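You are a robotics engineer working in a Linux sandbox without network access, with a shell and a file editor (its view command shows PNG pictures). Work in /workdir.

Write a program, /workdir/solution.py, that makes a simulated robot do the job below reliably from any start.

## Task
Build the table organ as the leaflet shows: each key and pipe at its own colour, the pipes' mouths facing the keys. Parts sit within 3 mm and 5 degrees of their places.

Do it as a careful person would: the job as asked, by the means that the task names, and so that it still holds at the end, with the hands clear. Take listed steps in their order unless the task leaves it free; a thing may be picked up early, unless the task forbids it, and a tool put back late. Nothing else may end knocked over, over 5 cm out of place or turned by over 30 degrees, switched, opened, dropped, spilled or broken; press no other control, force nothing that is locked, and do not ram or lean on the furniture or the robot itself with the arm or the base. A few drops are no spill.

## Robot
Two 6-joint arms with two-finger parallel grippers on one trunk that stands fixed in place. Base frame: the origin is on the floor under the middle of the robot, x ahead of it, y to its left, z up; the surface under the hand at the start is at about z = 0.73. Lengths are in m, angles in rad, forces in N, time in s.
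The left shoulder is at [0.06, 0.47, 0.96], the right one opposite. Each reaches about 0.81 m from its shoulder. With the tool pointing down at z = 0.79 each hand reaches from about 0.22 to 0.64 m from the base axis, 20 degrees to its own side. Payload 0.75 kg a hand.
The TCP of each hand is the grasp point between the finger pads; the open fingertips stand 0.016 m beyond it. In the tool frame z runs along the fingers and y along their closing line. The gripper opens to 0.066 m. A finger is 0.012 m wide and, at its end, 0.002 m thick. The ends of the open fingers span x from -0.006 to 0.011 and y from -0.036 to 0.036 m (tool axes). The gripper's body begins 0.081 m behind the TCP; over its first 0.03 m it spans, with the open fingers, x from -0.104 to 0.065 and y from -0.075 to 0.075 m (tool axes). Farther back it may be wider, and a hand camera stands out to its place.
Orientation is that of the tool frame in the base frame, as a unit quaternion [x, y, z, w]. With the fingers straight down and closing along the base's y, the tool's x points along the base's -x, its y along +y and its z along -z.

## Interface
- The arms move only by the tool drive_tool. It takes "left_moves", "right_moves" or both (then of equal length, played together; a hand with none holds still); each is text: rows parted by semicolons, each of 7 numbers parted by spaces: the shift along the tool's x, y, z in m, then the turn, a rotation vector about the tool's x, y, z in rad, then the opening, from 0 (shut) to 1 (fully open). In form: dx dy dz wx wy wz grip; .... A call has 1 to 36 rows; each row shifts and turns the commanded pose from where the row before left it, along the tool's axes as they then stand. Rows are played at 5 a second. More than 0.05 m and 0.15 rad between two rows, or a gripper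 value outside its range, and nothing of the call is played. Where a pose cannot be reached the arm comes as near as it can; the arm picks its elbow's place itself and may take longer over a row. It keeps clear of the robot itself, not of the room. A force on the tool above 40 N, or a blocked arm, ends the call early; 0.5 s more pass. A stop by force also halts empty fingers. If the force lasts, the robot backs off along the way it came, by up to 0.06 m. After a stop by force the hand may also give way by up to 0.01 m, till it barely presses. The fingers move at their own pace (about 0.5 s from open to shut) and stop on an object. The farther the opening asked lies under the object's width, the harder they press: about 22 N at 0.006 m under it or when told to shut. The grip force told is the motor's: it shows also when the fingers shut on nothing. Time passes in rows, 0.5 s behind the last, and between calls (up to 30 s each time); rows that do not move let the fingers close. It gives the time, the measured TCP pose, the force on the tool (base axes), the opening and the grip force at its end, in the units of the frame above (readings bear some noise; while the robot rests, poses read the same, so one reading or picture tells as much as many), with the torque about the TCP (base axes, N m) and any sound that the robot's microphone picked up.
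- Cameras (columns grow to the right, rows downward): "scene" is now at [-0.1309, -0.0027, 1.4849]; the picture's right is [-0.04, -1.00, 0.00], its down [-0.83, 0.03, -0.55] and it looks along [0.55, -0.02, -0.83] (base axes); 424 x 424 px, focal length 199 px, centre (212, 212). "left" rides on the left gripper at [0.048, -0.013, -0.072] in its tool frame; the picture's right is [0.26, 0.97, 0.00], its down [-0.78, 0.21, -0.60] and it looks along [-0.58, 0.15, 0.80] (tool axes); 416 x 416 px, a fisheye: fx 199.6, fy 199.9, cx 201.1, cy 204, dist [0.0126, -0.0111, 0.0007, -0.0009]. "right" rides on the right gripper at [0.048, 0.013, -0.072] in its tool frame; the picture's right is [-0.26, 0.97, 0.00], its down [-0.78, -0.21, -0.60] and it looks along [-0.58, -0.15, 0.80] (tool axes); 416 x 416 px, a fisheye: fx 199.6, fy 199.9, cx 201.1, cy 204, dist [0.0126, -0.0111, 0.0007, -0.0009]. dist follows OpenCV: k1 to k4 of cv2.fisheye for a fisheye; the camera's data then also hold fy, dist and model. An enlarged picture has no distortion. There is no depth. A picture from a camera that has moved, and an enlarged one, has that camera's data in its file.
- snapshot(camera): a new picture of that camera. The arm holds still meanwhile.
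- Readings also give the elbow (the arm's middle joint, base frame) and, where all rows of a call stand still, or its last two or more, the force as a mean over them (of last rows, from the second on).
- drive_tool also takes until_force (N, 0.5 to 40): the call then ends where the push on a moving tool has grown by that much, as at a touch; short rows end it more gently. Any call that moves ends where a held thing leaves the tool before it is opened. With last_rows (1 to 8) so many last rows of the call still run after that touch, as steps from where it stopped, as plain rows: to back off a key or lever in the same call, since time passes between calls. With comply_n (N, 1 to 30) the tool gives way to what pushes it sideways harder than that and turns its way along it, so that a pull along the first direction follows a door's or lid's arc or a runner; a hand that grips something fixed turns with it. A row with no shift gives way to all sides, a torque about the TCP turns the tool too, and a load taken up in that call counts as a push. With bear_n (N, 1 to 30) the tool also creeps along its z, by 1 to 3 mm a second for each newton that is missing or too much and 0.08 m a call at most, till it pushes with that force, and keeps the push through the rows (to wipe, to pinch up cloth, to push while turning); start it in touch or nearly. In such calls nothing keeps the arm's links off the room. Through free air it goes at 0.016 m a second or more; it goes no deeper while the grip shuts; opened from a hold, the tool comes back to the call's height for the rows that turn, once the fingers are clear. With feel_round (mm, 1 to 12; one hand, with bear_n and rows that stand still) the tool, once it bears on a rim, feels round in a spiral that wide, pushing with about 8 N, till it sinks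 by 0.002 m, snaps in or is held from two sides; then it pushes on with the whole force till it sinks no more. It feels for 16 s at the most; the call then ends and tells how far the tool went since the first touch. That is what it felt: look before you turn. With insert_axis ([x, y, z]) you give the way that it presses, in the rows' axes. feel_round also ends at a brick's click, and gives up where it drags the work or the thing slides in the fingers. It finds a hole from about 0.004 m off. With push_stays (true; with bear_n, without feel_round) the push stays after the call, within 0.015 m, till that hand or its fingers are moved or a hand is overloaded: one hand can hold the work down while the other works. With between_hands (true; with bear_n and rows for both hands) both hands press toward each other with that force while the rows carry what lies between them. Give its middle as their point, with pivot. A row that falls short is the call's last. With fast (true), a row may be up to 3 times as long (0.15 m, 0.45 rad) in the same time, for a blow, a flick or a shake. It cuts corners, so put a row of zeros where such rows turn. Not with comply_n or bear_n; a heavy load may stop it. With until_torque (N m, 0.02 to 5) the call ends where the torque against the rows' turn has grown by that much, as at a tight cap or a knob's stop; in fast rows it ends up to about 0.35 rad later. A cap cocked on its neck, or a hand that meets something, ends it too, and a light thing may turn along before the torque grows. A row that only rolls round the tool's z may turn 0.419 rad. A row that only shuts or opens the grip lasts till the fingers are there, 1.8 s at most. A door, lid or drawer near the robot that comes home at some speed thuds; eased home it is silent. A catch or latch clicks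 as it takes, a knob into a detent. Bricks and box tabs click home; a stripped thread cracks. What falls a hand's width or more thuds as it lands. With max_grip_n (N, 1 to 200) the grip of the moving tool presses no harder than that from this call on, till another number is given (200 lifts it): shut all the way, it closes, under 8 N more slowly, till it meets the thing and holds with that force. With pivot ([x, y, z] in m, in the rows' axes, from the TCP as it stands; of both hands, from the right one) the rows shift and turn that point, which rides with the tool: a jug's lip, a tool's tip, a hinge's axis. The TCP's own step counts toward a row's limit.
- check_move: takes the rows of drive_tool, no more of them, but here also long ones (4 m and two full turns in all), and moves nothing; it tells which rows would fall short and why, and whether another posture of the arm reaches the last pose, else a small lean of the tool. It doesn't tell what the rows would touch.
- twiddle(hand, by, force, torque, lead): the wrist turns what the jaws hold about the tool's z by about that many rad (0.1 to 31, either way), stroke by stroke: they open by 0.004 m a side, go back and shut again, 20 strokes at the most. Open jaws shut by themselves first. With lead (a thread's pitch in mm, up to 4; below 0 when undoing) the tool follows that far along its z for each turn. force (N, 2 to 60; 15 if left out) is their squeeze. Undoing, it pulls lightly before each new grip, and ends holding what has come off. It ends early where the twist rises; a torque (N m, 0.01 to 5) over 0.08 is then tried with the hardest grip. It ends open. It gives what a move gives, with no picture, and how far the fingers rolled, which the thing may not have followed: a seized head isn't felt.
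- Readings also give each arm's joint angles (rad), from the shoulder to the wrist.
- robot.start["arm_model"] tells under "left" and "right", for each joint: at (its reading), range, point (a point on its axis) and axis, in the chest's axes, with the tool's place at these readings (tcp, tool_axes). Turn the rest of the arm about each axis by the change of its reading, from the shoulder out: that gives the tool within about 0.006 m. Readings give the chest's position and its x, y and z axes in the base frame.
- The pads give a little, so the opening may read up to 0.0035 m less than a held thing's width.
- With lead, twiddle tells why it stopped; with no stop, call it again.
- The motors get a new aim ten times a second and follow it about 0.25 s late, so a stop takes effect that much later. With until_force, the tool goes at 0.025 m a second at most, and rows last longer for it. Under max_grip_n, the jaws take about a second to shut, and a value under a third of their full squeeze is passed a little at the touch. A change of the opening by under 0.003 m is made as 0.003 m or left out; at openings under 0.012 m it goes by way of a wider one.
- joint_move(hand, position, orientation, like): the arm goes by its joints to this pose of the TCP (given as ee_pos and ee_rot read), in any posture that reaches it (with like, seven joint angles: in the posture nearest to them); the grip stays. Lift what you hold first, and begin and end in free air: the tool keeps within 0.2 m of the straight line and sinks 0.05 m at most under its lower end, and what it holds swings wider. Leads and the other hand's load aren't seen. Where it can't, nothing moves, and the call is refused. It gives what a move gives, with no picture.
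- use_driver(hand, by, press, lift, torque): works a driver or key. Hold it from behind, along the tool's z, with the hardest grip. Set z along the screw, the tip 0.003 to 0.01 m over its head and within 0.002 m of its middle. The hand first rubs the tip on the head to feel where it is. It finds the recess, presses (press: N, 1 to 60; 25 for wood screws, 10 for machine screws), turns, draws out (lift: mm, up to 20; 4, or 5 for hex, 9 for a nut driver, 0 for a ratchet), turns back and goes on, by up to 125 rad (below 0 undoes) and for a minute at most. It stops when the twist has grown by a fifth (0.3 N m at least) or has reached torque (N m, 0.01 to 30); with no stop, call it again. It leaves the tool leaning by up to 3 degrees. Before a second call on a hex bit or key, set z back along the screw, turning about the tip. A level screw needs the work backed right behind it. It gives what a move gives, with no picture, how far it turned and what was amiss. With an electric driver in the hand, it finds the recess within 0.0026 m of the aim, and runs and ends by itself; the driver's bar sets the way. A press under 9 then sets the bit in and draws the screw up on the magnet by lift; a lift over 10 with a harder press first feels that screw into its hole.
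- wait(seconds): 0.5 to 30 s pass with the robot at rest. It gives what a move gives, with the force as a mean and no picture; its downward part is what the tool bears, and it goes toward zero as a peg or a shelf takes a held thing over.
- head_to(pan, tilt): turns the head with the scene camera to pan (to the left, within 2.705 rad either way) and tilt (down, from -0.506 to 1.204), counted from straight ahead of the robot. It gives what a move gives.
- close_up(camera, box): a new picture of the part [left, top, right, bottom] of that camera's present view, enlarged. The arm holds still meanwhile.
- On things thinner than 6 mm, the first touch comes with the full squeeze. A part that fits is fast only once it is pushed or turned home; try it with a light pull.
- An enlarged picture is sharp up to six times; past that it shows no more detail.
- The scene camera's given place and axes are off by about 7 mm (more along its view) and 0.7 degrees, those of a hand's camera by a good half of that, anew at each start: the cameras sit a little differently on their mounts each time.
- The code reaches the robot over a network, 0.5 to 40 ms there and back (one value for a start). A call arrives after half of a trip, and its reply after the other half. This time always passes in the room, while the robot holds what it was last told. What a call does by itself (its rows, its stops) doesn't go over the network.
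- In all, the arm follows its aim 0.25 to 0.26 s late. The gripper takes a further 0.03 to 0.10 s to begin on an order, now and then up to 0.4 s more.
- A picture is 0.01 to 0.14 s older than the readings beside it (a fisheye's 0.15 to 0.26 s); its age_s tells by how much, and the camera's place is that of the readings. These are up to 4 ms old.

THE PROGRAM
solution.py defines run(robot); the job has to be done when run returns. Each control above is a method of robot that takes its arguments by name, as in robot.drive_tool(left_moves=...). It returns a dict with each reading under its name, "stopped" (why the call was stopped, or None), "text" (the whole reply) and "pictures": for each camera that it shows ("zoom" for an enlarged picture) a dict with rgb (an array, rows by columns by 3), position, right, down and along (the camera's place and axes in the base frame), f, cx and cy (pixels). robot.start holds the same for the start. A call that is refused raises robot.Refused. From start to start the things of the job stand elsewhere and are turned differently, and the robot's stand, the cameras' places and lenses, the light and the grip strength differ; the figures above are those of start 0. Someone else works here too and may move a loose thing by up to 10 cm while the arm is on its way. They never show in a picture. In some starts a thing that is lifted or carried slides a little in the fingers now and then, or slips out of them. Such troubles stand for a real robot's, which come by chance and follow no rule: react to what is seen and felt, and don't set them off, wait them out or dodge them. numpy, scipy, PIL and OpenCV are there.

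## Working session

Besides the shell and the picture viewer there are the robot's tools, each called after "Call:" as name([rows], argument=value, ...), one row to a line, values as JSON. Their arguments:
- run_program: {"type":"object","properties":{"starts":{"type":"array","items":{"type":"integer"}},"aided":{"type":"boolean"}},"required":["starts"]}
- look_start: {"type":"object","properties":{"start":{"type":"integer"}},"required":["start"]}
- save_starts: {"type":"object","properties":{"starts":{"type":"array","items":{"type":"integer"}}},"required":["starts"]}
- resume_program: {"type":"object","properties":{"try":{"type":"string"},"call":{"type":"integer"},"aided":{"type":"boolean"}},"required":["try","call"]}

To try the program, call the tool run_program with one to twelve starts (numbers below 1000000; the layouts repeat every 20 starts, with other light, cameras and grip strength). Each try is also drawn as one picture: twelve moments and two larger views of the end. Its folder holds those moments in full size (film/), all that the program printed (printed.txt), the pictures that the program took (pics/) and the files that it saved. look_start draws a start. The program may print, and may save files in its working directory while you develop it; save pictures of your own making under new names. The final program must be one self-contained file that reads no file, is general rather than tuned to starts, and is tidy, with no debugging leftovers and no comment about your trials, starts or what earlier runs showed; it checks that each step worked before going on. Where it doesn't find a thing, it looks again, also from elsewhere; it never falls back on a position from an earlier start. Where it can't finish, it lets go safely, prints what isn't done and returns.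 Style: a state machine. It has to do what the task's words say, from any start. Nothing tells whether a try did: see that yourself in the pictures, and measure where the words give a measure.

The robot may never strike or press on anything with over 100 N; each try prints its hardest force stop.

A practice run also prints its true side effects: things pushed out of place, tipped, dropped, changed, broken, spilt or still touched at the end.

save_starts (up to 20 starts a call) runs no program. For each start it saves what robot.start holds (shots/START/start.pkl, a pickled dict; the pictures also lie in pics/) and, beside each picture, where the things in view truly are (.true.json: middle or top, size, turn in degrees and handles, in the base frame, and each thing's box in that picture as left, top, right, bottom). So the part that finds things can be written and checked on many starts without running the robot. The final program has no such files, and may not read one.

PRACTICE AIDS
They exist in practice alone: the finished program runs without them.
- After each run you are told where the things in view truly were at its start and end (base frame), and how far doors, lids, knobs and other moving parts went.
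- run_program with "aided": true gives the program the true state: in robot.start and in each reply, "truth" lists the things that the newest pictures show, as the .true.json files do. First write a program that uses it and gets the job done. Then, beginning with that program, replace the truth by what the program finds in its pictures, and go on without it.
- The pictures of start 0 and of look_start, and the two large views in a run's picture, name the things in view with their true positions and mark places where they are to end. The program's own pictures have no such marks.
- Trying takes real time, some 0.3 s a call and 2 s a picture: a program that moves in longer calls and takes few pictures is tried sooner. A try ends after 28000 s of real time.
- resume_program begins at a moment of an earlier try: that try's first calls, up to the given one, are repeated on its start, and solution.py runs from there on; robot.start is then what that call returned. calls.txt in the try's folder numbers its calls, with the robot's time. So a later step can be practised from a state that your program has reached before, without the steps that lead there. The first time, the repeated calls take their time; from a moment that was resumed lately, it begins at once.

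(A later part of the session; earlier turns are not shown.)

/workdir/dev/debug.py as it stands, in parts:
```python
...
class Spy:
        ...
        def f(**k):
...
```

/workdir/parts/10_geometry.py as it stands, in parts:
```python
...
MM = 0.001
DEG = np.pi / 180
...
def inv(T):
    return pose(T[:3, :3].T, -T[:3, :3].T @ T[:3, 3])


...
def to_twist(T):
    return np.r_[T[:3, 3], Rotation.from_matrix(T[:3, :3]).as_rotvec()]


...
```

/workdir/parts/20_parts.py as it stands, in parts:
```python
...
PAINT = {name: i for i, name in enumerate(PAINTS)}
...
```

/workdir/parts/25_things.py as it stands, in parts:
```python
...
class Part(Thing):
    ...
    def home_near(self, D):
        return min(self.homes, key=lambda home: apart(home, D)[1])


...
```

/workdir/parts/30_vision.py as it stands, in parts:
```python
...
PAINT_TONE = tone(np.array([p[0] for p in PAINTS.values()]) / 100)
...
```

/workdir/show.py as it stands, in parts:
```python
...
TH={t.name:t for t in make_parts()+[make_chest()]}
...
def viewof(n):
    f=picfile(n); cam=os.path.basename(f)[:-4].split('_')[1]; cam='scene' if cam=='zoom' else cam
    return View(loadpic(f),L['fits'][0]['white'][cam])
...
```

```bash
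cd /workdir && cat parts/70_skills.py parts/80_job.py; cat dev/debug.py; cat show.py; cat build.sh
```

```text
# ---------------------------------------------------------------- skills

CALIBRATION_VIEWS = ((25, 0), (10, 75), (40, 150), (30, -80))
ALIGNED = {"key": 0.8 * MM, "bridge": 0.6 * MM, "pipe": 0.9 * MM}
MOST_STEPS = 10
SETTLED = {"key": spread(1.5, 2), "bridge": spread(1.5, (2, 0.7, 0.5)), "pipe": spread(1.5, (1, 1, 4))}


class Worker:
    """What the robot can do, each step checked by its cameras and readings."""

    def __init__(self, robot):
        self.robot = robot
        self.scene = Scene(robot)
        self.planner = Planner(self.scene)

    def travel(self, arm, goal):
        arm.follow(self.planner.route(arm, goal))

    def park(self, arm):
        goal = posture_for(arm.side, [pose(DOWN, np.array(PARKING) * (1, -SIDES[arm.side], 1))])[1][0]
        if np.abs(arm.q - goal).max() > 0.15:
            self.travel(arm, goal)

    def calibrate(self):
        """Finds the joints' offsets and the head camera's error from views of the chest."""
        scene, chest, sights = self.scene, self.scene.chest, []
        for arm in scene.arms:
            nearest = np.clip(apply(inv(chest.T), shoulder_of(arm.side)), (-0.1, -0.02, 0), (0.1, 0.02, 0))
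            for tilt, roll in CALIBRATION_VIEWS:
                q = self.planner.viewpoint(arm, apply(chest.T, nearest), tilt, roll, 0.19)
                if q is None:
                    continue
                self.travel(arm, q)
                view = scene.hand_view(arm)
                view.cov = spread(9, 2.8)
                fit = scene.measure(view, chest, ON_TABLE, least=0.65)
                if fit:
                    sights.append((arm, arm.read + arm.play, inv(view.T) @ fit.T, fit.cov))
                    scene.fit_offsets(sights)
            self.park(arm)
        view = scene.head_view(apply(chest.T, chest.surface))
        fit = scene.measure(view, chest, ON_TABLE, least=0.65)
        if not fit or any(sum(s[0] is arm for s in sights) < 2 for arm in scene.arms):
            raise Trouble("the chest wasn't seen well enough")
        scene.fit_offsets(sights, (view.read, inv(view.T) @ fit.T, fit.cov))

    def look_around(self):
        """Searches with the hands' cameras for what the head's hasn't found."""
        scene = self.scene
        spots = [(x, y, TABLE) for x in (0.33, 0.56) for y in (-0.4, -0.13, 0.13, 0.4)]
        if scene.stand.T is not None and any(p.T is None and p.kind == "pipe" for p in scene.parts):
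            spots = [apply(scene.stand.T, (x, 0, 0.1)) for x in (0, -0.06, 0.06)] + spots
        for spot in np.array(spots):
            arm = min(scene.arms, key=lambda a: np.linalg.norm(spot - shoulder_of(a.side)))
            q = self.planner.viewpoint(arm, spot, 40 if spot[2] > TABLE else 15, 0, 0.25)
            if q is not None and scene.missing():
                self.park(scene.other(arm))
                self.travel(arm, q)
                scene.search(scene.hand_view(arm))

    def close_on(self, hold, part, cov):
        """From the stand-off, steers the fingers round a part by sight and grips it."""
        arm, scene = hold.arm, self.scene
        way = None
        for distance in (0.016, 0.0, 0.0, 0.0):
            fit = scene.measure(scene.hand_view(arm), part, cov)
            if not fit:
                raise Trouble(f"the {part.name} isn't where it was")
            part.T = fit.T
            goal = part.T @ hold.grasp.T
            off = inv(arm.T) @ goal
            if way is not None and np.abs(apply(off, FINGERTIP) - FINGERTIP).max() < 1.6 * MM:
                break
            if np.abs(off[:2, 3]).max() > 0.03 or apart(arm.T, goal)[1] > 15 * DEG:
                raise Trouble(f"the {part.name} has moved")
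            way = arm.way_along(goal, goal[:3, 2]) if way is None else way
            arm.approach(backed(goal, distance), goal[:3, 2], way)
        before = inv(part.T) @ arm.T
        arm.grip(0)
        if not -4 * MM < arm.width - hold.grasp.width < 3.5 * MM:
            arm.grip(hold.grasp.width + hold.gap)
            raise Trouble(f"the fingers missed the {part.name}")
        arm.part, arm.planned, arm.grasp = part, hold.grasp.square, hold.grasp.square.squared(before)

    def check_hold(self, arm, view=None):
        """Measures how the part sits in the hand."""
        view = view or self.scene.hand_view(arm)
        part, in_hand = arm.part, inv(arm.planned.squared(arm.grasp))
        for cov in (IN_HAND, SLIPPED):
            fit = arm.width > 0.006 and self.scene.measure(view, part, carried(cov, in_hand), arm.T @ in_hand, in_hand=True)
            if fit:
                part.T, arm.grasp = fit.T, inv(fit.T) @ arm.T
                return fit
        raise Trouble(f"the {part.name} isn't in the hand as it should be")

    def pick(self, part):
        hold = self.planner.first_hold(part)
        arm = hold.arm
        self.park(self.scene.other(arm))
        self.travel(arm, hold.qs[1])
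        arm.grip(hold.grasp.width + hold.gap)
        part.handled = True
        self.close_on(hold, part, upright(ON_TABLE, part.T))
        arm.glide(raised(arm.T, lift_for(part)), pace=0.007)
        self.check_hold(arm)
        return arm

    def let_go(self, arm, gap):
        arm.part = None
        arm.grip(arm.width + gap)
        arm.glide(backed(arm.T), pace=0.01)

    def hand_over(self, giving, taking):
        giver, taker, part = giving.arm, taking.arm, giving.arm.part
        self.travel(giver, giving.qs[0])
        self.check_hold(giver)
        taker.grip(taking.grasp.width + taking.gap)
        self.travel(taker, taker.solve(backed(part.T @ taking.grasp.T), taking.qs[1]))
        self.close_on(taking, part, spread(3, 2))
        self.let_go(giver, giving.gap)
        self.check_hold(taker)
        self.park(giver)
        return taker

    def sight_over_chest(self, arm):
        """The held part's pose in the chest's frame, from the hand's camera and the head's."""
        scene, part, chest = self.scene, arm.part, self.scene.chest
        above = scene.head_view(np.vstack([apply(chest.T, chest.surface), apply(part.T, part.surface)]))
        far = scene.measure(above, chest, ON_TABLE)
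        if not far:
            raise Trouble("the chest isn't where it was")
        scene.put(chest, levelled(far.T, TABLE + CHEST_HEIGHT * MM))
        view = scene.hand_view(arm)
        held, near = self.check_hold(arm, view), scene.measure(view, chest, JUST_SEEN)
        D = inv(near.T if near else chest.T) @ held.T
        cov = held.cov + FIT_FLOOR + (carried(near.cov, D) if near else carried(HAND_ERROR, inv(view.T) @ held.T))
        held = scene.measure(above, part, 4 * cov + spread(0.5, 0.3), far.T @ D, in_hand=True)
        if held:
            info = widened(held.info, carried(far.cov, D) + FIT_FLOOR)
            D = D @ from_twist(np.linalg.solve(np.linalg.inv(cov) + info, info @ to_twist(inv(far.T @ D) @ held.T)))
        return D

    def place(self, hold):
        """Lines the held part up over its place, sets it in and lets go."""
        arm, part, chest = hold.arm, hold.arm.part, self.scene.chest
        home = inv(chest.T) @ hold.T

        def tool_for(D, height):
            return part.T @ inv(D) @ raised(home, height) @ arm.grasp

        self.travel(arm, hold.qs[2])
        way = arm.way_along(raised(hold.T @ arm.grasp, part.depth), -Z)
        for step in range(MOST_STEPS):
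            D = self.sight_over_chest(arm)
            miss = apply(D, part.feet) - apply(home, part.feet)
            aligned = np.abs(miss[:, :2]).max() < ALIGNED[part.kind] * (1 + step / MOST_STEPS)
            if step and aligned and miss[:, 2].max() < part.depth + 0.008:
                break
            arm.approach(tool_for(D, part.depth + (0.005 if step else 0.009)), -Z, way)
        else:
            raise Trouble(f"the {part.name} can't be lined up")
        arm.glide(tool_for(D, -0.002), pace=0.003, way=way)
        D = self.sight_over_chest(arm)
        if (apply(D, part.feet) - apply(home, part.feet))[:, 2].max() > 0.004:
            raise Trouble(f"the {part.name} doesn't go in")
        self.let_go(arm, RELEASE_GAP)
        part.T = chest.T @ D

    def withdraw(self, arm):
        """Takes a hand clear of whatever it is near: straight up with a load, else straight back."""
        if self.scene.obstacles(arm, arm.part).clearance(apply(arm.T, arm.points())) > 0.02:
            return
        if arm.part:
            arm.glide(raised(arm.T, arm.part.depth + 0.012), pace=0.005)
        else:
            arm.grip(max(arm.opening, arm.width + RELEASE_GAP))
            arm.glide(backed(arm.T, 0.04), pace=0.01)

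    def seen_on_chest(self, view, part):
        """A part's pose in the chest's frame, if the view shows it about where it was left."""
        scene, D = self.scene, inv(self.scene.chest.T) @ part.T
        base = scene.measure(view, scene.chest, ON_TABLE)
        fit = base and scene.measure(view, part, SETTLED[part.kind], base.T @ D, in_hand=True)
        return inv(base.T) @ fit.T if fit else None
# ---------------------------------------------------------------- the job

MOST_OFF, MOST_TURNED = 2.4 * MM, 4 * DEG
MOST_SETBACKS = 7


def sits_right(part, D):
    """Whether a part at D in the chest's frame is in its place."""
    home, middle = part.home_near(D), part.surface.mean(0)
    points = np.vstack([part.feet, middle])
    return np.linalg.norm(apply(D, points) - apply(home, points), axis=1).max() < MOST_OFF and apart(home, D)[1] < MOST_TURNED


class Job:
    """The state machine. Each state does one step and returns the next state, or None at the end."""

    def __init__(self, robot):
        self.robot, self.worker = robot, Worker(robot)
        self.scene, self.planner = self.worker.scene, self.worker.planner
        self.part = self.arm = None
        self.setbacks = {part: 0 for part in self.scene.parts + [None]}

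    def run(self):
        state = self.begin
        while state:
            try:
                state = state()
            except (Trouble, self.robot.Refused, np.linalg.LinAlgError) as trouble:
                print(f"Setback: {trouble}.")
                self.setbacks[self.part] += 1
                state = self.recover if self.setbacks[None] < MOST_SETBACKS else self.report

    def begin(self):
        self.scene.aim_head()
        return self.survey

    def survey(self):
        """Finds everything with the head's camera, the hands out of its way."""
        scene = self.scene
        for arm in scene.arms:
            self.worker.park(arm)
        view = scene.overview()
        scene.check(view)
        scene.search(view)
        if scene.chest.T is None:
            self.worker.look_around()
        if scene.chest.T is None:
            raise Trouble("the chest isn't to be seen")
        scene.mark_clutter(view)
        if not scene.calibrated:
            return self.calibrate
        return self.look_around if any(self.setbacks.get(thing, 0) < MOST_SETBACKS for thing in scene.missing()) else self.choose

    def calibrate(self):
        self.worker.calibrate()
        for thing in self.scene.loose()[1:]:
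            thing.T = None
        return self.survey

    def look_around(self):
        self.worker.look_around()
        return self.choose

    def choose(self):
        """Takes up the next part in the leaflet's order."""
        self.part = next((p for p in self.scene.parts if p.seat is None and self.setbacks[p] < MOST_SETBACKS), None)
        if self.part is None:
            return self.inspect
        if self.part.T is None:
            raise Trouble(f"the {self.part.name} isn't to be seen")
        return self.fetch

    def fetch(self):
        scene = self.scene
        known = len(scene.missing())
        scene.check(scene.overview())
        if len(scene.missing()) > known:
            return self.survey
        self.arm = self.worker.pick(self.part)
        return self.carry

    def carry(self):
        """Sets the held part in its place, or passes it to the hand that can."""
        plan = self.planner.next_holds(self.arm)
        if len(plan) == 2:
            self.arm = self.worker.hand_over(*plan)
            return self.carry
        self.worker.place(plan[0])
        return self.verify

    def verify(self):
        """Checks that the part that was let go sits in its place."""
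        scene, part = self.scene, self.part
        D = self.worker.seen_on_chest(scene.hand_view(self.arm), part)
        if D is None or not sits_right(part, D):
            self.worker.park(self.arm)
            D = self.worker.seen_on_chest(scene.head_view(apply(scene.chest.T, ORGAN)), part)
        if D is None or not sits_right(part, D):
            part.T = None if D is None else scene.chest.T @ D
            raise Trouble(f"the {part.name} doesn't sit right")
        part.seat, part.T = D, scene.chest.T @ D
        return self.choose

    def recover(self):
        """After a setback: goes on with what is still in a hand, else looks at the table anew."""
        if self.part and self.setbacks[self.part] > MOST_SETBACKS + 2:
            self.part = None
        for arm in self.scene.arms:
            if arm.part and arm.width < 0.006:
                arm.part.T = arm.part = None
            self.worker.withdraw(arm)
        self.arm = next((arm for arm in self.scene.arms if arm.part), None)
        return self.carry if self.arm else self.survey

    def inspect(self):
        for arm in self.scene.arms:
            self.worker.park(arm)
        return self.report

    def report(self):
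        undone = [part.name for part in self.scene.parts if part.seat is None]
        print("Not in place: " + ", ".join(undone) + "." if undone else "The organ is built.")


def run(robot):
    Job(robot).run()


# ======== development only
import pickle, time, traceback, os
np.set_printoptions(suppress=True,linewidth=220,precision=2)
DBG={'n':0,'moves':[],'truth':{},'fits':[],'calls':0,'t':0,'pic':0}
def _tw(t):
    n=t['name']; w=n.split(); T=flat(*t['centre'],t['yaw']*DEG)
    if 'chest' in n: return 'chest',T@shift(z=.027),t['tilt']
    if 'rail' in n: return 'key rail',T@shift(z=-.0185),t['tilt']
    if 'rack' in n: return 'pipe rack',T@shift(z=-.02),t['tilt']
    if w[-1]=='key': return w[0]+' key',T@shift(z=-.008),t['tilt']
    if w[-1]=='pipe' and w[0] in COLOURS: return w[0]+' pipe',T@shift(0,.0015,-PIPE_HEIGHTS[COLOURS.index(w[0])]/2e3),t['tilt']
    return n,T,t['tilt']
class Spy:
    def __init__(s,r): s.r=r; s.start=r.start; s.Refused=r.Refused
    def __getattr__(s,n):
        def f(**k):
            DBG['calls']+=1
            try: r=getattr(s.r,n)(**k)
            except s.Refused as e: print('  REFUSED',DBG['calls'],n,str(e)[:200]); DBG['calls']-=1; raise
            DBG['t']=r.get('t',DBG['t']); DBG['reply']=r
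            if r.get('pictures'): DBG['pic']=DBG['calls']
            if r.get('stopped'): print('  STOPPED',DBG['calls'],n,r['stopped'])
            if n in('joint_move','drive_tool') and any(w in r['text'].lower() for w in('thud','short','click','heard')): print('  TEXT',DBG['calls'],r['text'][:260].replace('\n',' '))
            if 'truth' in r: DBG['truth']={a:(b,c) for a,b,c in map(_tw,r['truth'])}
            return r
        return f
def _wrap(cls,name,after):
    old=getattr(cls,name)
    def new(*a,**k):
        r=old(*a,**k); after(r,*a,**k); return r
    setattr(cls,name,new)
_old_note=Arm.note
def _note(s,reply):
    b=s.read; r=_old_note(s,reply); DBG['moves'].append((s.side,s.command.copy(),b,s.read.copy(),s.part is not None,DBG['calls'],reply[s.side+'_contact_force'])); return r
Arm.note=_note
_old_locate=locate
def locate(view,shape,T,cov,cover,tries=2):
    f=_old_locate(view,shape,T,cov,cover,tries); DBG['last']=(T,cov,cover,f.T.copy(),f.share,f.found); return f
def _measured(r,scene,view,thing,*a,**k):
    T,cov,cover,Tf,share,found=DBG['last']
    DBG['fits'].append(dict(pic=DBG['pic'],name=thing.name,T0=T,cov=cov,cover=(cover.T.astype('f4'),cover.half.astype('f4')),T=Tf,share=share,found=found,cam=view.T,ok=r is not None,truth=DBG['truth'].get(thing.name),white=scene.white))
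    if r is None and DBG.get('loud') and found>=20 and share>.3: print('   nofit',DBG['pic'],thing.name,'%.2f'%share,found)
_wrap(Scene,'measure',_measured)
def _sighted(D,w,arm):
    p=arm.part; home=min(p.homes,key=lambda H:apart(H,D)[1]); m=(apply(D,p.feet)-apply(home,p.feet))*1e3; F=DBG['fits'][-4:]; tr=''
    if p.name in DBG['truth'] and 'chest' in DBG['truth']: tr='true %s'%((inv(DBG['truth']['chest'][0])@DBG['truth'][p.name][0]@inv(home))[:3,3]*0+(apply(inv(DBG['truth']['chest'][0])@DBG['truth'][p.name][0],p.feet.mean(0))-apply(home,p.feet.mean(0)))*1e3).round(0)
    print('   %d'%DBG['pic'],m[0].round(1),m[1].round(1),'rot',(to_twist(inv(home)@D)[3:]/DEG).round(1),' '.join('%.2f'%f['share'] for f in F),tr)
_wrap(Worker,'sight_over_chest',_sighted)
def _desc(h): 
    g=h.grasp.T; return '%s tip%s z%s x%s q%s gap%.0f cost%.2f'%(h.arm.side,(apply(g,FINGERTIP)*1e3).round(0),g[:3,2].round(1),g[:3,0].round(1),h.qs[0].round(1),h.gap*1e3,h.cost)
_wrap(Planner,'first_hold',lambda h,s,p:print('[%d %.0fs] %s:'%(DBG['calls'],DBG['t'],p.name),_desc(h)))
_wrap(Planner,'next_holds',lambda hs,s,a:print('  next [%d]'%DBG['calls'],' | '.join(_desc(h) for h in hs)))
_wrap(Worker,'close_on',lambda r,w,h,p,*a:print('  closed [%d] w%.1f'%(DBG['calls'],h.arm.width*1e3),'off',(to_twist(inv(h.grasp.T)@h.arm.grasp)/np.r_[[MM]*3,[DEG]*3]).round(1)))
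_wrap(Worker,'calibrate',lambda r,w:print('calibrated [%d]'%DBG['calls'],[(a.offset*1e3).round(0) for a in w.scene.arms],[(to_twist(inv(CAMERA_MOUNTS[a.side])@a.mount)*1e3).round(1) for a in w.scene.arms],(to_twist(w.scene.head_error)*1e3).round(1),w.scene.chest.T[:2,3]*1e3,round(yaw_of(w.scene.chest.T)/DEG,1)))
def _verified(r,job):
    p=job.part; H=p.home_near(p.seat); print('  SEATED [%d]'%DBG['calls'],p.name,(to_twist(inv(H)@p.seat)/np.r_[[MM]*3,[DEG]*3]).round(1),'%.2f'%DBG['fits'][-1]['share'])
_wrap(Job,'verify',_verified)
_wrap(Job,'survey',lambda r,j:print('survey [%d] missing'%DBG['calls'],[t.name for t in j.scene.missing()]))
_wrap(Job,'look_around',lambda r,j:print('looked [%d] missing'%DBG['calls'],[t.name for t in j.scene.missing()]))
def _skip(r,j,robot):
    for i,p in enumerate(j.scene.parts):
        if i not in TODO: j.setbacks[p]=MOST_SETBACKS
_wrap(Job,'__init__',_skip)
TODO=range(18); MOST_SETBACKS=3
QUIET=True
_old_run=run
def run(robot):
    import sys,io
    t=time.time(); out=sys.stdout; DBG['loud']=1; sys.stdout=open('full.txt','w',buffering=1)
    try: _old_run(Spy(robot))
    except Exception: traceback.print_exc(file=__import__('sys').stdout)
    pickle.dump({k:DBG[k] for k in('moves','fits')},open('log.pkl','wb')); print('real %.0fs cpu %.0fs'%(time.time()-t,time.process_time()))
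    sys.stdout.close(); sys.stdout=out; txt=open('full.txt').read().splitlines()
    print('\n'.join([l[:150] for l in txt[:-3] if l.startswith(('Setback','Traceback'))][:12]+[l[:200] for l in txt[-3:]]))
exec(open('lib.py').read())
import os
run=glob.glob('runs/%03d_*'%int(sys.argv[1]))[0]; L=pickle.load(open(run+'/log.pkl','rb'))
TH={t.name:t for t in make_parts()+[make_chest()]}
_pc=[int(l.split()[0]) for l in open(run+'/calls.txt') if l.split()[-1] in('snapshot','close_up')]
_pf=[f for f in sorted(glob.glob(run+'/pics/*.png'),key=lambda f:int(os.path.basename(f).split('_')[0])) if not os.path.basename(f).startswith('000')]
assert len(_pc)==len(_pf),(len(_pc),len(_pf))
def picfile(n): return _pf[_pc.index(n)]
def viewof(n):
    f=picfile(n); cam=os.path.basename(f)[:-4].split('_')[1]; cam='scene' if cam=='zoom' else cam
    return View(loadpic(f),L['fits'][0]['white'][cam])
if __name__=='__main__':
    ims=[];names=[]
    for n in map(int,sys.argv[2].split(',')):
        v=viewof(n); F=[f for f in L['fits'] if f['pic']==n]; s=832/v.image.shape[0]
        ims.append(overlay(v,[(TH[f['name']].shape,f['T'],Boxes(*f['cover'])) for f in F],s)); names.append('%d '%n+' '.join('%s %.2f'%(f['name'][:7],f['share']) for f in F))
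    c=int(sys.argv[3]) if len(sys.argv)>3 else min(3,len(ims))
    save('tmp/show.png',grid(ims,c,min(832,1500//c),names))
#!/bin/bash
# build.sh [extra files]
cd /workdir; python - "$@" <<'P'
import glob,sys
s='\n\n'.join(open(f).read().rstrip('\n')+'\n' for f in sorted(glob.glob('parts/*.py')))
for f in sys.argv[1:]: s+=open(f).read()
open('solution.py','w').write(s); compile(s,'solution.py','exec')
P
```

```bash
cd /workdir && sed -n 100,125p runs/016_start5/calls.txt | cut -c1-100; sed -n 338,370p runs/016_start5/calls.txt | cut -c1-100; python show.py 16 346,354,362 3
```

```text
100 96.7 s joint_move
101 97.5 s joint_move
102 98.5 s wait
103 98.5 s close_up
104 98.6 s snapshot
105 100.9 s drive_tool
106 101.9 s wait
107 101.9 s close_up
108 102.0 s snapshot
109 104.8 s drive_tool
110 106.8 s drive_tool
111 107.8 s wait
112 107.8 s snapshot
113 109.1 s joint_move
114 110.5 s joint_move
115 111.8 s joint_move
116 113.8 s joint_move
117 114.8 s wait
118 114.8 s close_up
119 115.1 s close_up
120 115.1 s close_up
121 115.1 s close_up
122 116.6 s close_up
123 116.6 s close_up
124 116.6 s close_up
125 119.9 s joint_move
338 295.8 s wait
339 295.8 s snapshot
340 296.9 s joint_move
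341 297.6 s joint_move
342 298.6 s wait
343 299.7 s drive_tool
344 302.1 s drive_tool
345 303.1 s wait
346 303.1 s snapshot
347 305.2 s joint_move
348 306.4 s joint_move
349 307.5 s joint_move
350 308.4 s joint_move
351 309.4 s wait
352 310.4 s wait
353 310.4 s close_up
354 310.5 s snapshot
355 311.8 s joint_move
356 312.8 s wait
357 312.8 s close_up
358 312.9 s snapshot
359 314.2 s joint_move
360 315.2 s wait
361 315.2 s close_up
362 315.3 s snapshot
363 316.4 s joint_move
364 317.2 s joint_move
365 318.2 s wait
366 318.2 s close_up
367 318.2 s snapshot
```

View /workdir/tmp/show.png

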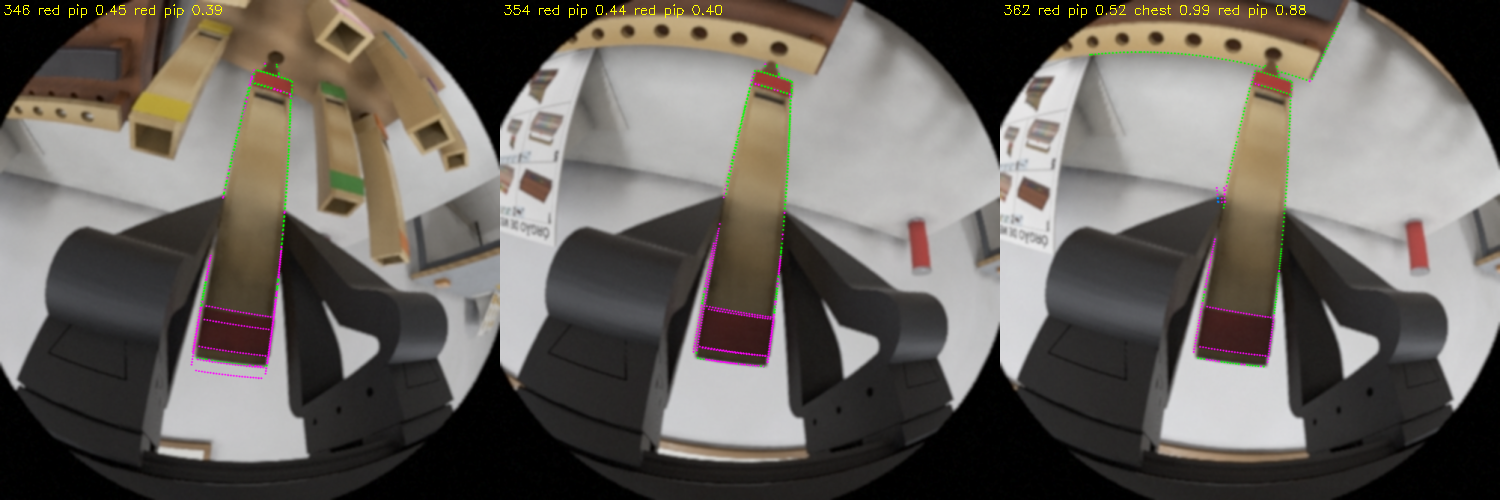

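```bash
cd /workdir && cat lib.py | head -80; python show.py 16 362,112 2
```

```text
import numpy as np, cv2, pickle, json, glob, time, sys
from scipy.spatial.transform import Rotation
for _f in sorted(glob.glob('/workdir/parts/*.py')):
    exec(compile(open(_f).read(),_f,'exec'))
np.set_printoptions(suppress=True,linewidth=200)
J6=[0,1,3,4,5,6]
def loadpic(p):
    d=json.load(open(p[:-4]+'.json')); d['rgb']=cv2.imread(p)[...,::-1].copy(); return d
def save(n,im): cv2.imwrite(n,np.ascontiguousarray(im[...,::-1]))
def rgb8(v,g=1.0): return (255*np.clip(v.image*0.8,0,1)**g).astype(np.uint8)
def grid(ims,cols,h=424,names=None):
    ims=[np.ascontiguousarray(cv2.resize(i,(int(round(i.shape[1]*h/i.shape[0])),h),interpolation=cv2.INTER_AREA if i.shape[0]>h else cv2.INTER_CUBIC)) for i in ims]
    w=max(i.shape[1] for i in ims); ims=[np.pad(i,((0,0),(0,w-i.shape[1]),(0,0))) for i in ims]
    for i,n in zip(ims,names or []): cv2.putText(i,str(n),(3,14),0,0.45,(255,255,0),1)
    while len(ims)%cols: ims.append(np.zeros_like(ims[0]))
    return np.vstack([np.hstack(ims[i:i+cols]) for i in range(0,len(ims),cols)])
def rectify(v,M,xr,yr,res,z=0,g=1.0):
    Xg,Yg=np.meshgrid(np.arange(xr[0],xr[1],res),np.arange(yr[1],yr[0],-res))
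    uv=v.project(apply(M,np.stack([Xg,Yg,np.full_like(Xg,z)],-1))).astype(np.float32)
    return cv2.remap(rgb8(v,g),uv[...,0],uv[...,1],cv2.INTER_CUBIC)
def ruled(im,xr,yr,res,step=10):
    im=np.ascontiguousarray(im); o=im.copy()
    for x in range(int(np.ceil(xr[0]*1e3/step))*step,int(xr[1]*1e3),step):
        u=int(round((x/1e3-xr[0])/res)); cv2.line(o,(u,0),(u,im.shape[0]),(0,255,255))
        if x%(2*step)==0: cv2.putText(im,str(x),(u-10,12),0,0.38,(0,0,255)); cv2.putText(o,str(x),(u-10,12),0,0.38,(0,0,255))
    for y in range(int(np.ceil(yr[0]*1e3/step))*step,int(yr[1]*1e3),step):
        u=int(round((yr[1]-y/1e3)/res)); cv2.line(o,(0,u),(im.shape[1],u),(0,255,255))
        if y%(2*step)==0: cv2.putText(im,str(y),(2,u+3),0,0.38,(0,0,255)); cv2.putText(o,str(y),(2,u+3),0,0.38,(0,0,255))
    return (im*0.8+o*0.2).astype(np.uint8)
def rr(v,M,xr,yr,res,step=10,g=1.0):
    xr=np.array(xr)*MM; yr=np.array(yr)*MM; return ruled(rectify(v,M,xr,yr,res*MM,0,g),xr,yr,res*MM,step)
def readT(r,h): return pose(Rotation.from_quat(r[h+'_ee_rot']).as_matrix(),r[h+'_ee_pos'])
def overlay(v,items,s=2,im=None):
    if im is None: im=cv2.resize(rgb8(v,0.8),None,fx=s,fy=s,interpolation=cv2.INTER_CUBIC)
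    for it in items:
        shape,T=it[:2]; cover=it[2] if len(it)>2 else Boxes()
        line=Outline(v,shape,T,cover)
        if len(line.points)<2: continue
        off,q,sh=edge_offsets(v,line,1.2)
        for u,o,qq,h in zip(line.uv,off,q,sh):
            col=(0,255,0) if (qq>0.2 and abs(o)<1) else (0,128,255) if h else (255,0,255)
            cv2.circle(im,tuple(np.round(((u+0.5)*s-0.5)*4).astype(int)),4,col,-1,cv2.LINE_AA,2)
    return im
def truthposes(t): return {x['name']:flat(*x['centre'],x['yaw']*DEG) for x in t}
def ba(make,params,views,free=None,iters=5,reach=1.5,prior=3.0,verbose=True):
    """views: list of [view,T,cover,(T0,cov)]; make(**params)->Shape"""
    params=dict(params); free=free or list(params)
    for it in range(iters):
        S=make(**params); dS=[]
        for k in free:
            for e in (1e-4,-1e-4):
                S2=make(**{**params,k:params[k]+e})
                if len(S2.points)==len(S.points): break
            dS.append((S2.points-S.points)/e)
        H=np.eye(len(free))/prior**2; g=np.zeros(len(free)); res=[]
        for V in views:
            v,T,cover=V[:3]; T0,cov=V[3] if len(V)>3 else (T,spread(20,10))
            V[1]=T=refine(v,S,T,T0,cov,cover,reaches=(2.5,reach) if it==0 else (reach,)).T
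            line=Outline(v,S,T,cover)
            if len(line.points)<8: continue
            off,q,_=edge_offsets(v,line,reach); J=edge_jacobian(v,line,T)
            w=np.clip(2*q-0.2,0,1)*np.where(line.grazing,0.2,1); off=np.where(w>0,off,0); w=w/(1+(off/0.7)**2)**2/0.36
            P=np.stack([(J[:,:3]*d[line.index]).sum(1) for d in dS],1)
            st=np.linalg.inv(cov); A=np.linalg.inv(J.T@(J*w[:,None])+st); B=J.T@(P*w[:,None])
            H+=P.T@(P*w[:,None])-B.T@A@B; g+=P.T@(w*off)-B.T@A@(J.T@(w*off)-st@to_twist(inv(T0)@T)); res+=list(off[w>0.5])
        d=np.linalg.solve(H,g)
        for k,x in zip(free,d): params[k]+=x
    sd=np.sqrt(np.diag(np.linalg.inv(H)))
    if verbose: print(' '.join('%s=%.2f(%.2f)'%(k,params[k],s) for k,s in zip(free,sd)),'rms %.3f n %d'%(np.std(res),len(res)))
    return params
```

View /workdir/tmp/show.png

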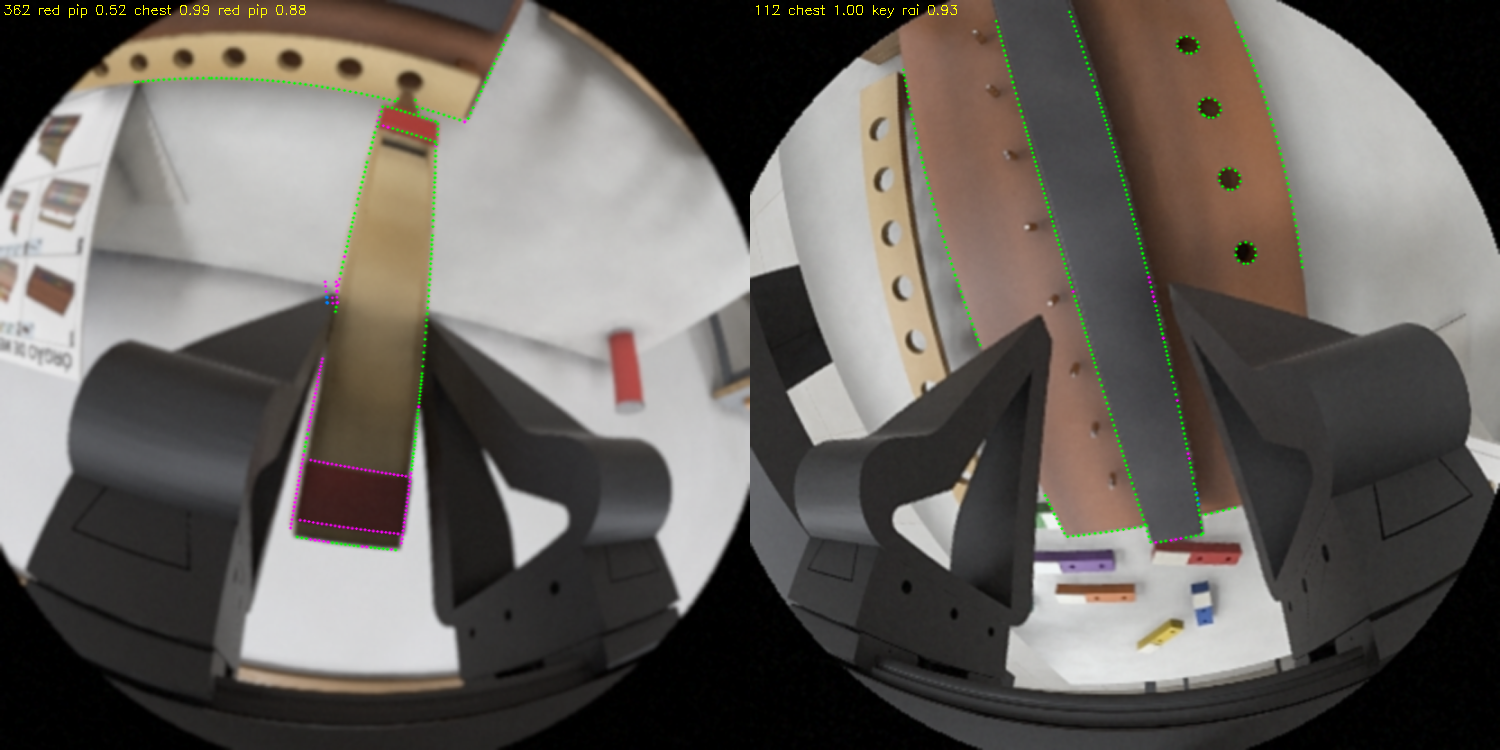

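```bash
cd /workdir && cat > tmp/a.py <<'E'
import sys; sys.argv=['x','16']
exec(open('show.py').read().split("if __name__")[0])
rail=TH['key rail']
for n in (112,118,260,267,266,268):
    F=[f for f in L['fits'] if f['pic']==n]
    if len(F)>=2 and F[0]['name']=='chest' and F[1]['name']=='key rail':
        D=inv(F[0]['T'])@F[1]['T']; H=rail.home_near(D); D0=inv(F[0]['T'])@F[1]['T0']
        print(n,[ '%.2f'%f['share'] for f in F],(to_twist(inv(H)@D)/np.r_[[MM]*3,[DEG]*3]).round(2),'prior',(to_twist(inv(H)@D0)/np.r_[[MM]*3,[DEG]*3]).round(2))
v=viewof(362)
for y in range(60,305,12):
    x=int(226-(y-60)*0.135); print(y,x,v.image[y,x].round(2),v.tones[y,x].round(2))
print(PAINT_TONE[PAINT['pine']],PAINT_TONE[PAINT['red']])
E
python tmp/a.py; sed -n 256,272p runs/016_start5/calls.txt; cat runs/016_start5/printed.txt | tail -30 | cut -c1-250
```

```text
112 ['1.00', '0.93'] [ 0.1  -0.61 -1.78 -1.61  0.64  0.21] prior [ 0.24 -0.36  0.11 -1.2  -0.02  0.11]
118 ['0.99', '0.84'] [-0.04  0.46 -1.    4.37  0.    0.03] prior [ 0.24 -0.36  0.11 -1.2  -0.02  0.11]
260 ['0.98', '0.97'] [ 4.01 -0.08  4.35  1.96 -0.12  0.04] prior [0.29 0.06 0.06 1.45 0.2  0.03]
267 ['0.98', '0.94'] [ 0.09  1.51 -2.73 16.18  0.18 -0.06] prior [0.29 0.06 0.06 1.45 0.2  0.03]
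60 226 [0.47 0.25 0.16] [ 0.57 -0.67 -1.21]
72 224 [0.7  0.26 0.24] [ 0.93 -0.54 -0.96]
84 222 [0.64 0.54 0.4 ] [ 0.15 -0.35 -0.6 ]
96 221 [0.85 0.73 0.52] [ 0.14 -0.39 -0.33]
108 219 [0.78 0.64 0.44] [ 0.18 -0.45 -0.46]
120 217 [0.75 0.62 0.41] [ 0.18 -0.48 -0.5 ]
132 216 [0.71 0.57 0.36] [ 0.21 -0.53 -0.59]
144 214 [0.73 0.6  0.39] [ 0.19 -0.49 -0.54]
156 213 [0.75 0.63 0.44] [ 0.16 -0.42 -0.47]
168 211 [0.68 0.58 0.41] [ 0.16 -0.4  -0.55]
180 209 [0.52 0.43 0.3 ] [ 0.17 -0.41 -0.82]
192 208 [0.47 0.39 0.27] [ 0.17 -0.43 -0.92]
204 206 [0.42 0.34 0.22] [ 0.19 -0.49 -1.06]
216 204 [0.38 0.3  0.2 ] [ 0.2  -0.48 -1.16]
228 203 [0.32 0.26 0.17] [ 0.18 -0.47 -1.3 ]
240 201 [0.3  0.25 0.17] [ 0.16 -0.41 -1.32]
252 200 [0.31 0.26 0.19] [ 0.15 -0.37 -1.28]
264 198 [0.23 0.09 0.09] [ 0.75 -0.45 -1.86]
276 196 [0.21 0.09 0.08] [ 0.67 -0.4  -1.91]
288 195 [0.19 0.09 0.08] [ 0.66 -0.4  -1.96]
300 193 [0.23 0.2  0.16] [ 0.11 -0.24 -1.48]
[ 0.16315165 -0.46203965 -0.3081598 ] [ 1.011601   -0.57033896 -0.82374686]
256 219.2 s snapshot
257 221.6 s drive_tool
258 223.5 s drive_tool
259 224.5 s wait
260 224.5 s snapshot
261 225.7 s joint_move
262 227.1 s joint_move
263 228.4 s joint_move
264 229.7 s joint_move
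265 231.0 s joint_move
266 232.0 s wait
267 232.0 s close_up
268 232.2 s close_up
269 232.2 s close_up
270 232.2 s close_up
271 233.4 s close_up
272 233.4 s close_up
Setback: the key rail doesn't sit right.
Setback: the right arm was stopped: stopped (right hand): the force on the tool passed its limit at 40 N (the readings are from after the stop); the c
Setback: the key rail doesn't go in.
Setback: the key rail doesn't go in.
Setback: the key rail doesn't go in.
Setback: the key rail doesn't sit right.
Setback: the red pipe isn't in the hand as it should be.
Setback: the red pipe isn't in the hand as it should be.
Setback: the red pipe isn't in the hand as it should be.
Setback: the red pipe isn't in the hand as it should be.
Setback: the left arm can't reach there.
Setback: the left arm can't reach there.
Setback: the left arm can't reach there.
Not in place: red key, orange key, yellow key, green key, teal key, blue key, purple key, pink key, key rail, red pipe, orange pipe, yellow pipe, green pipe, teal pipe, blue pipe, purple pipe, pink pi
real 339s cpu 45s
```

```bash
cd /workdir && sed -n 124,158p runs/016_start5/calls.txt | awk '{printf "%s:%s ",$1,$4}'; python show.py 16 131,146,150,156,157,161 3
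```

```text
124:close_up 125:joint_move 126:joint_move 127:joint_move 128:joint_move 129:joint_move 130:drive_tool 131:wait 132:snapshot 133:joint_move 134:wait 135:snapshot 136:joint_move 137:joint_move 138:wait 139:snapshot 140:joint_move 141:joint_move 142:wait 143:snapshot 144:joint_move 145:joint_move 146:wait 147:drive_tool 148:drive_tool 149:wait 150:snapshot 151:joint_move 152:drive_tool 153:joint_move 154:joint_move 155:wait 156:close_up 157:snapshot 158:joint_move Traceback (most recent call last):
  File "/workdir/show.py", line 15, in <module>
    v=viewof(n); F=[f for f in L['fits'] if f['pic']==n]; s=832/v.image.shape[0]
  File "/workdir/show.py", line 10, in viewof
    f=picfile(n); cam=os.path.basename(f)[:-4].split('_')[1]; cam='scene' if cam=='zoom' else cam
  File "/workdir/show.py", line 8, in picfile
    def picfile(n): return _pf[_pc.index(n)]
                               ~~~~~~~~~^^^
ValueError: 131 is not in list
```

```bash
cd /workdir && python show.py 16 118,132,143,150,156,157 3
```

```text
(no output)
```

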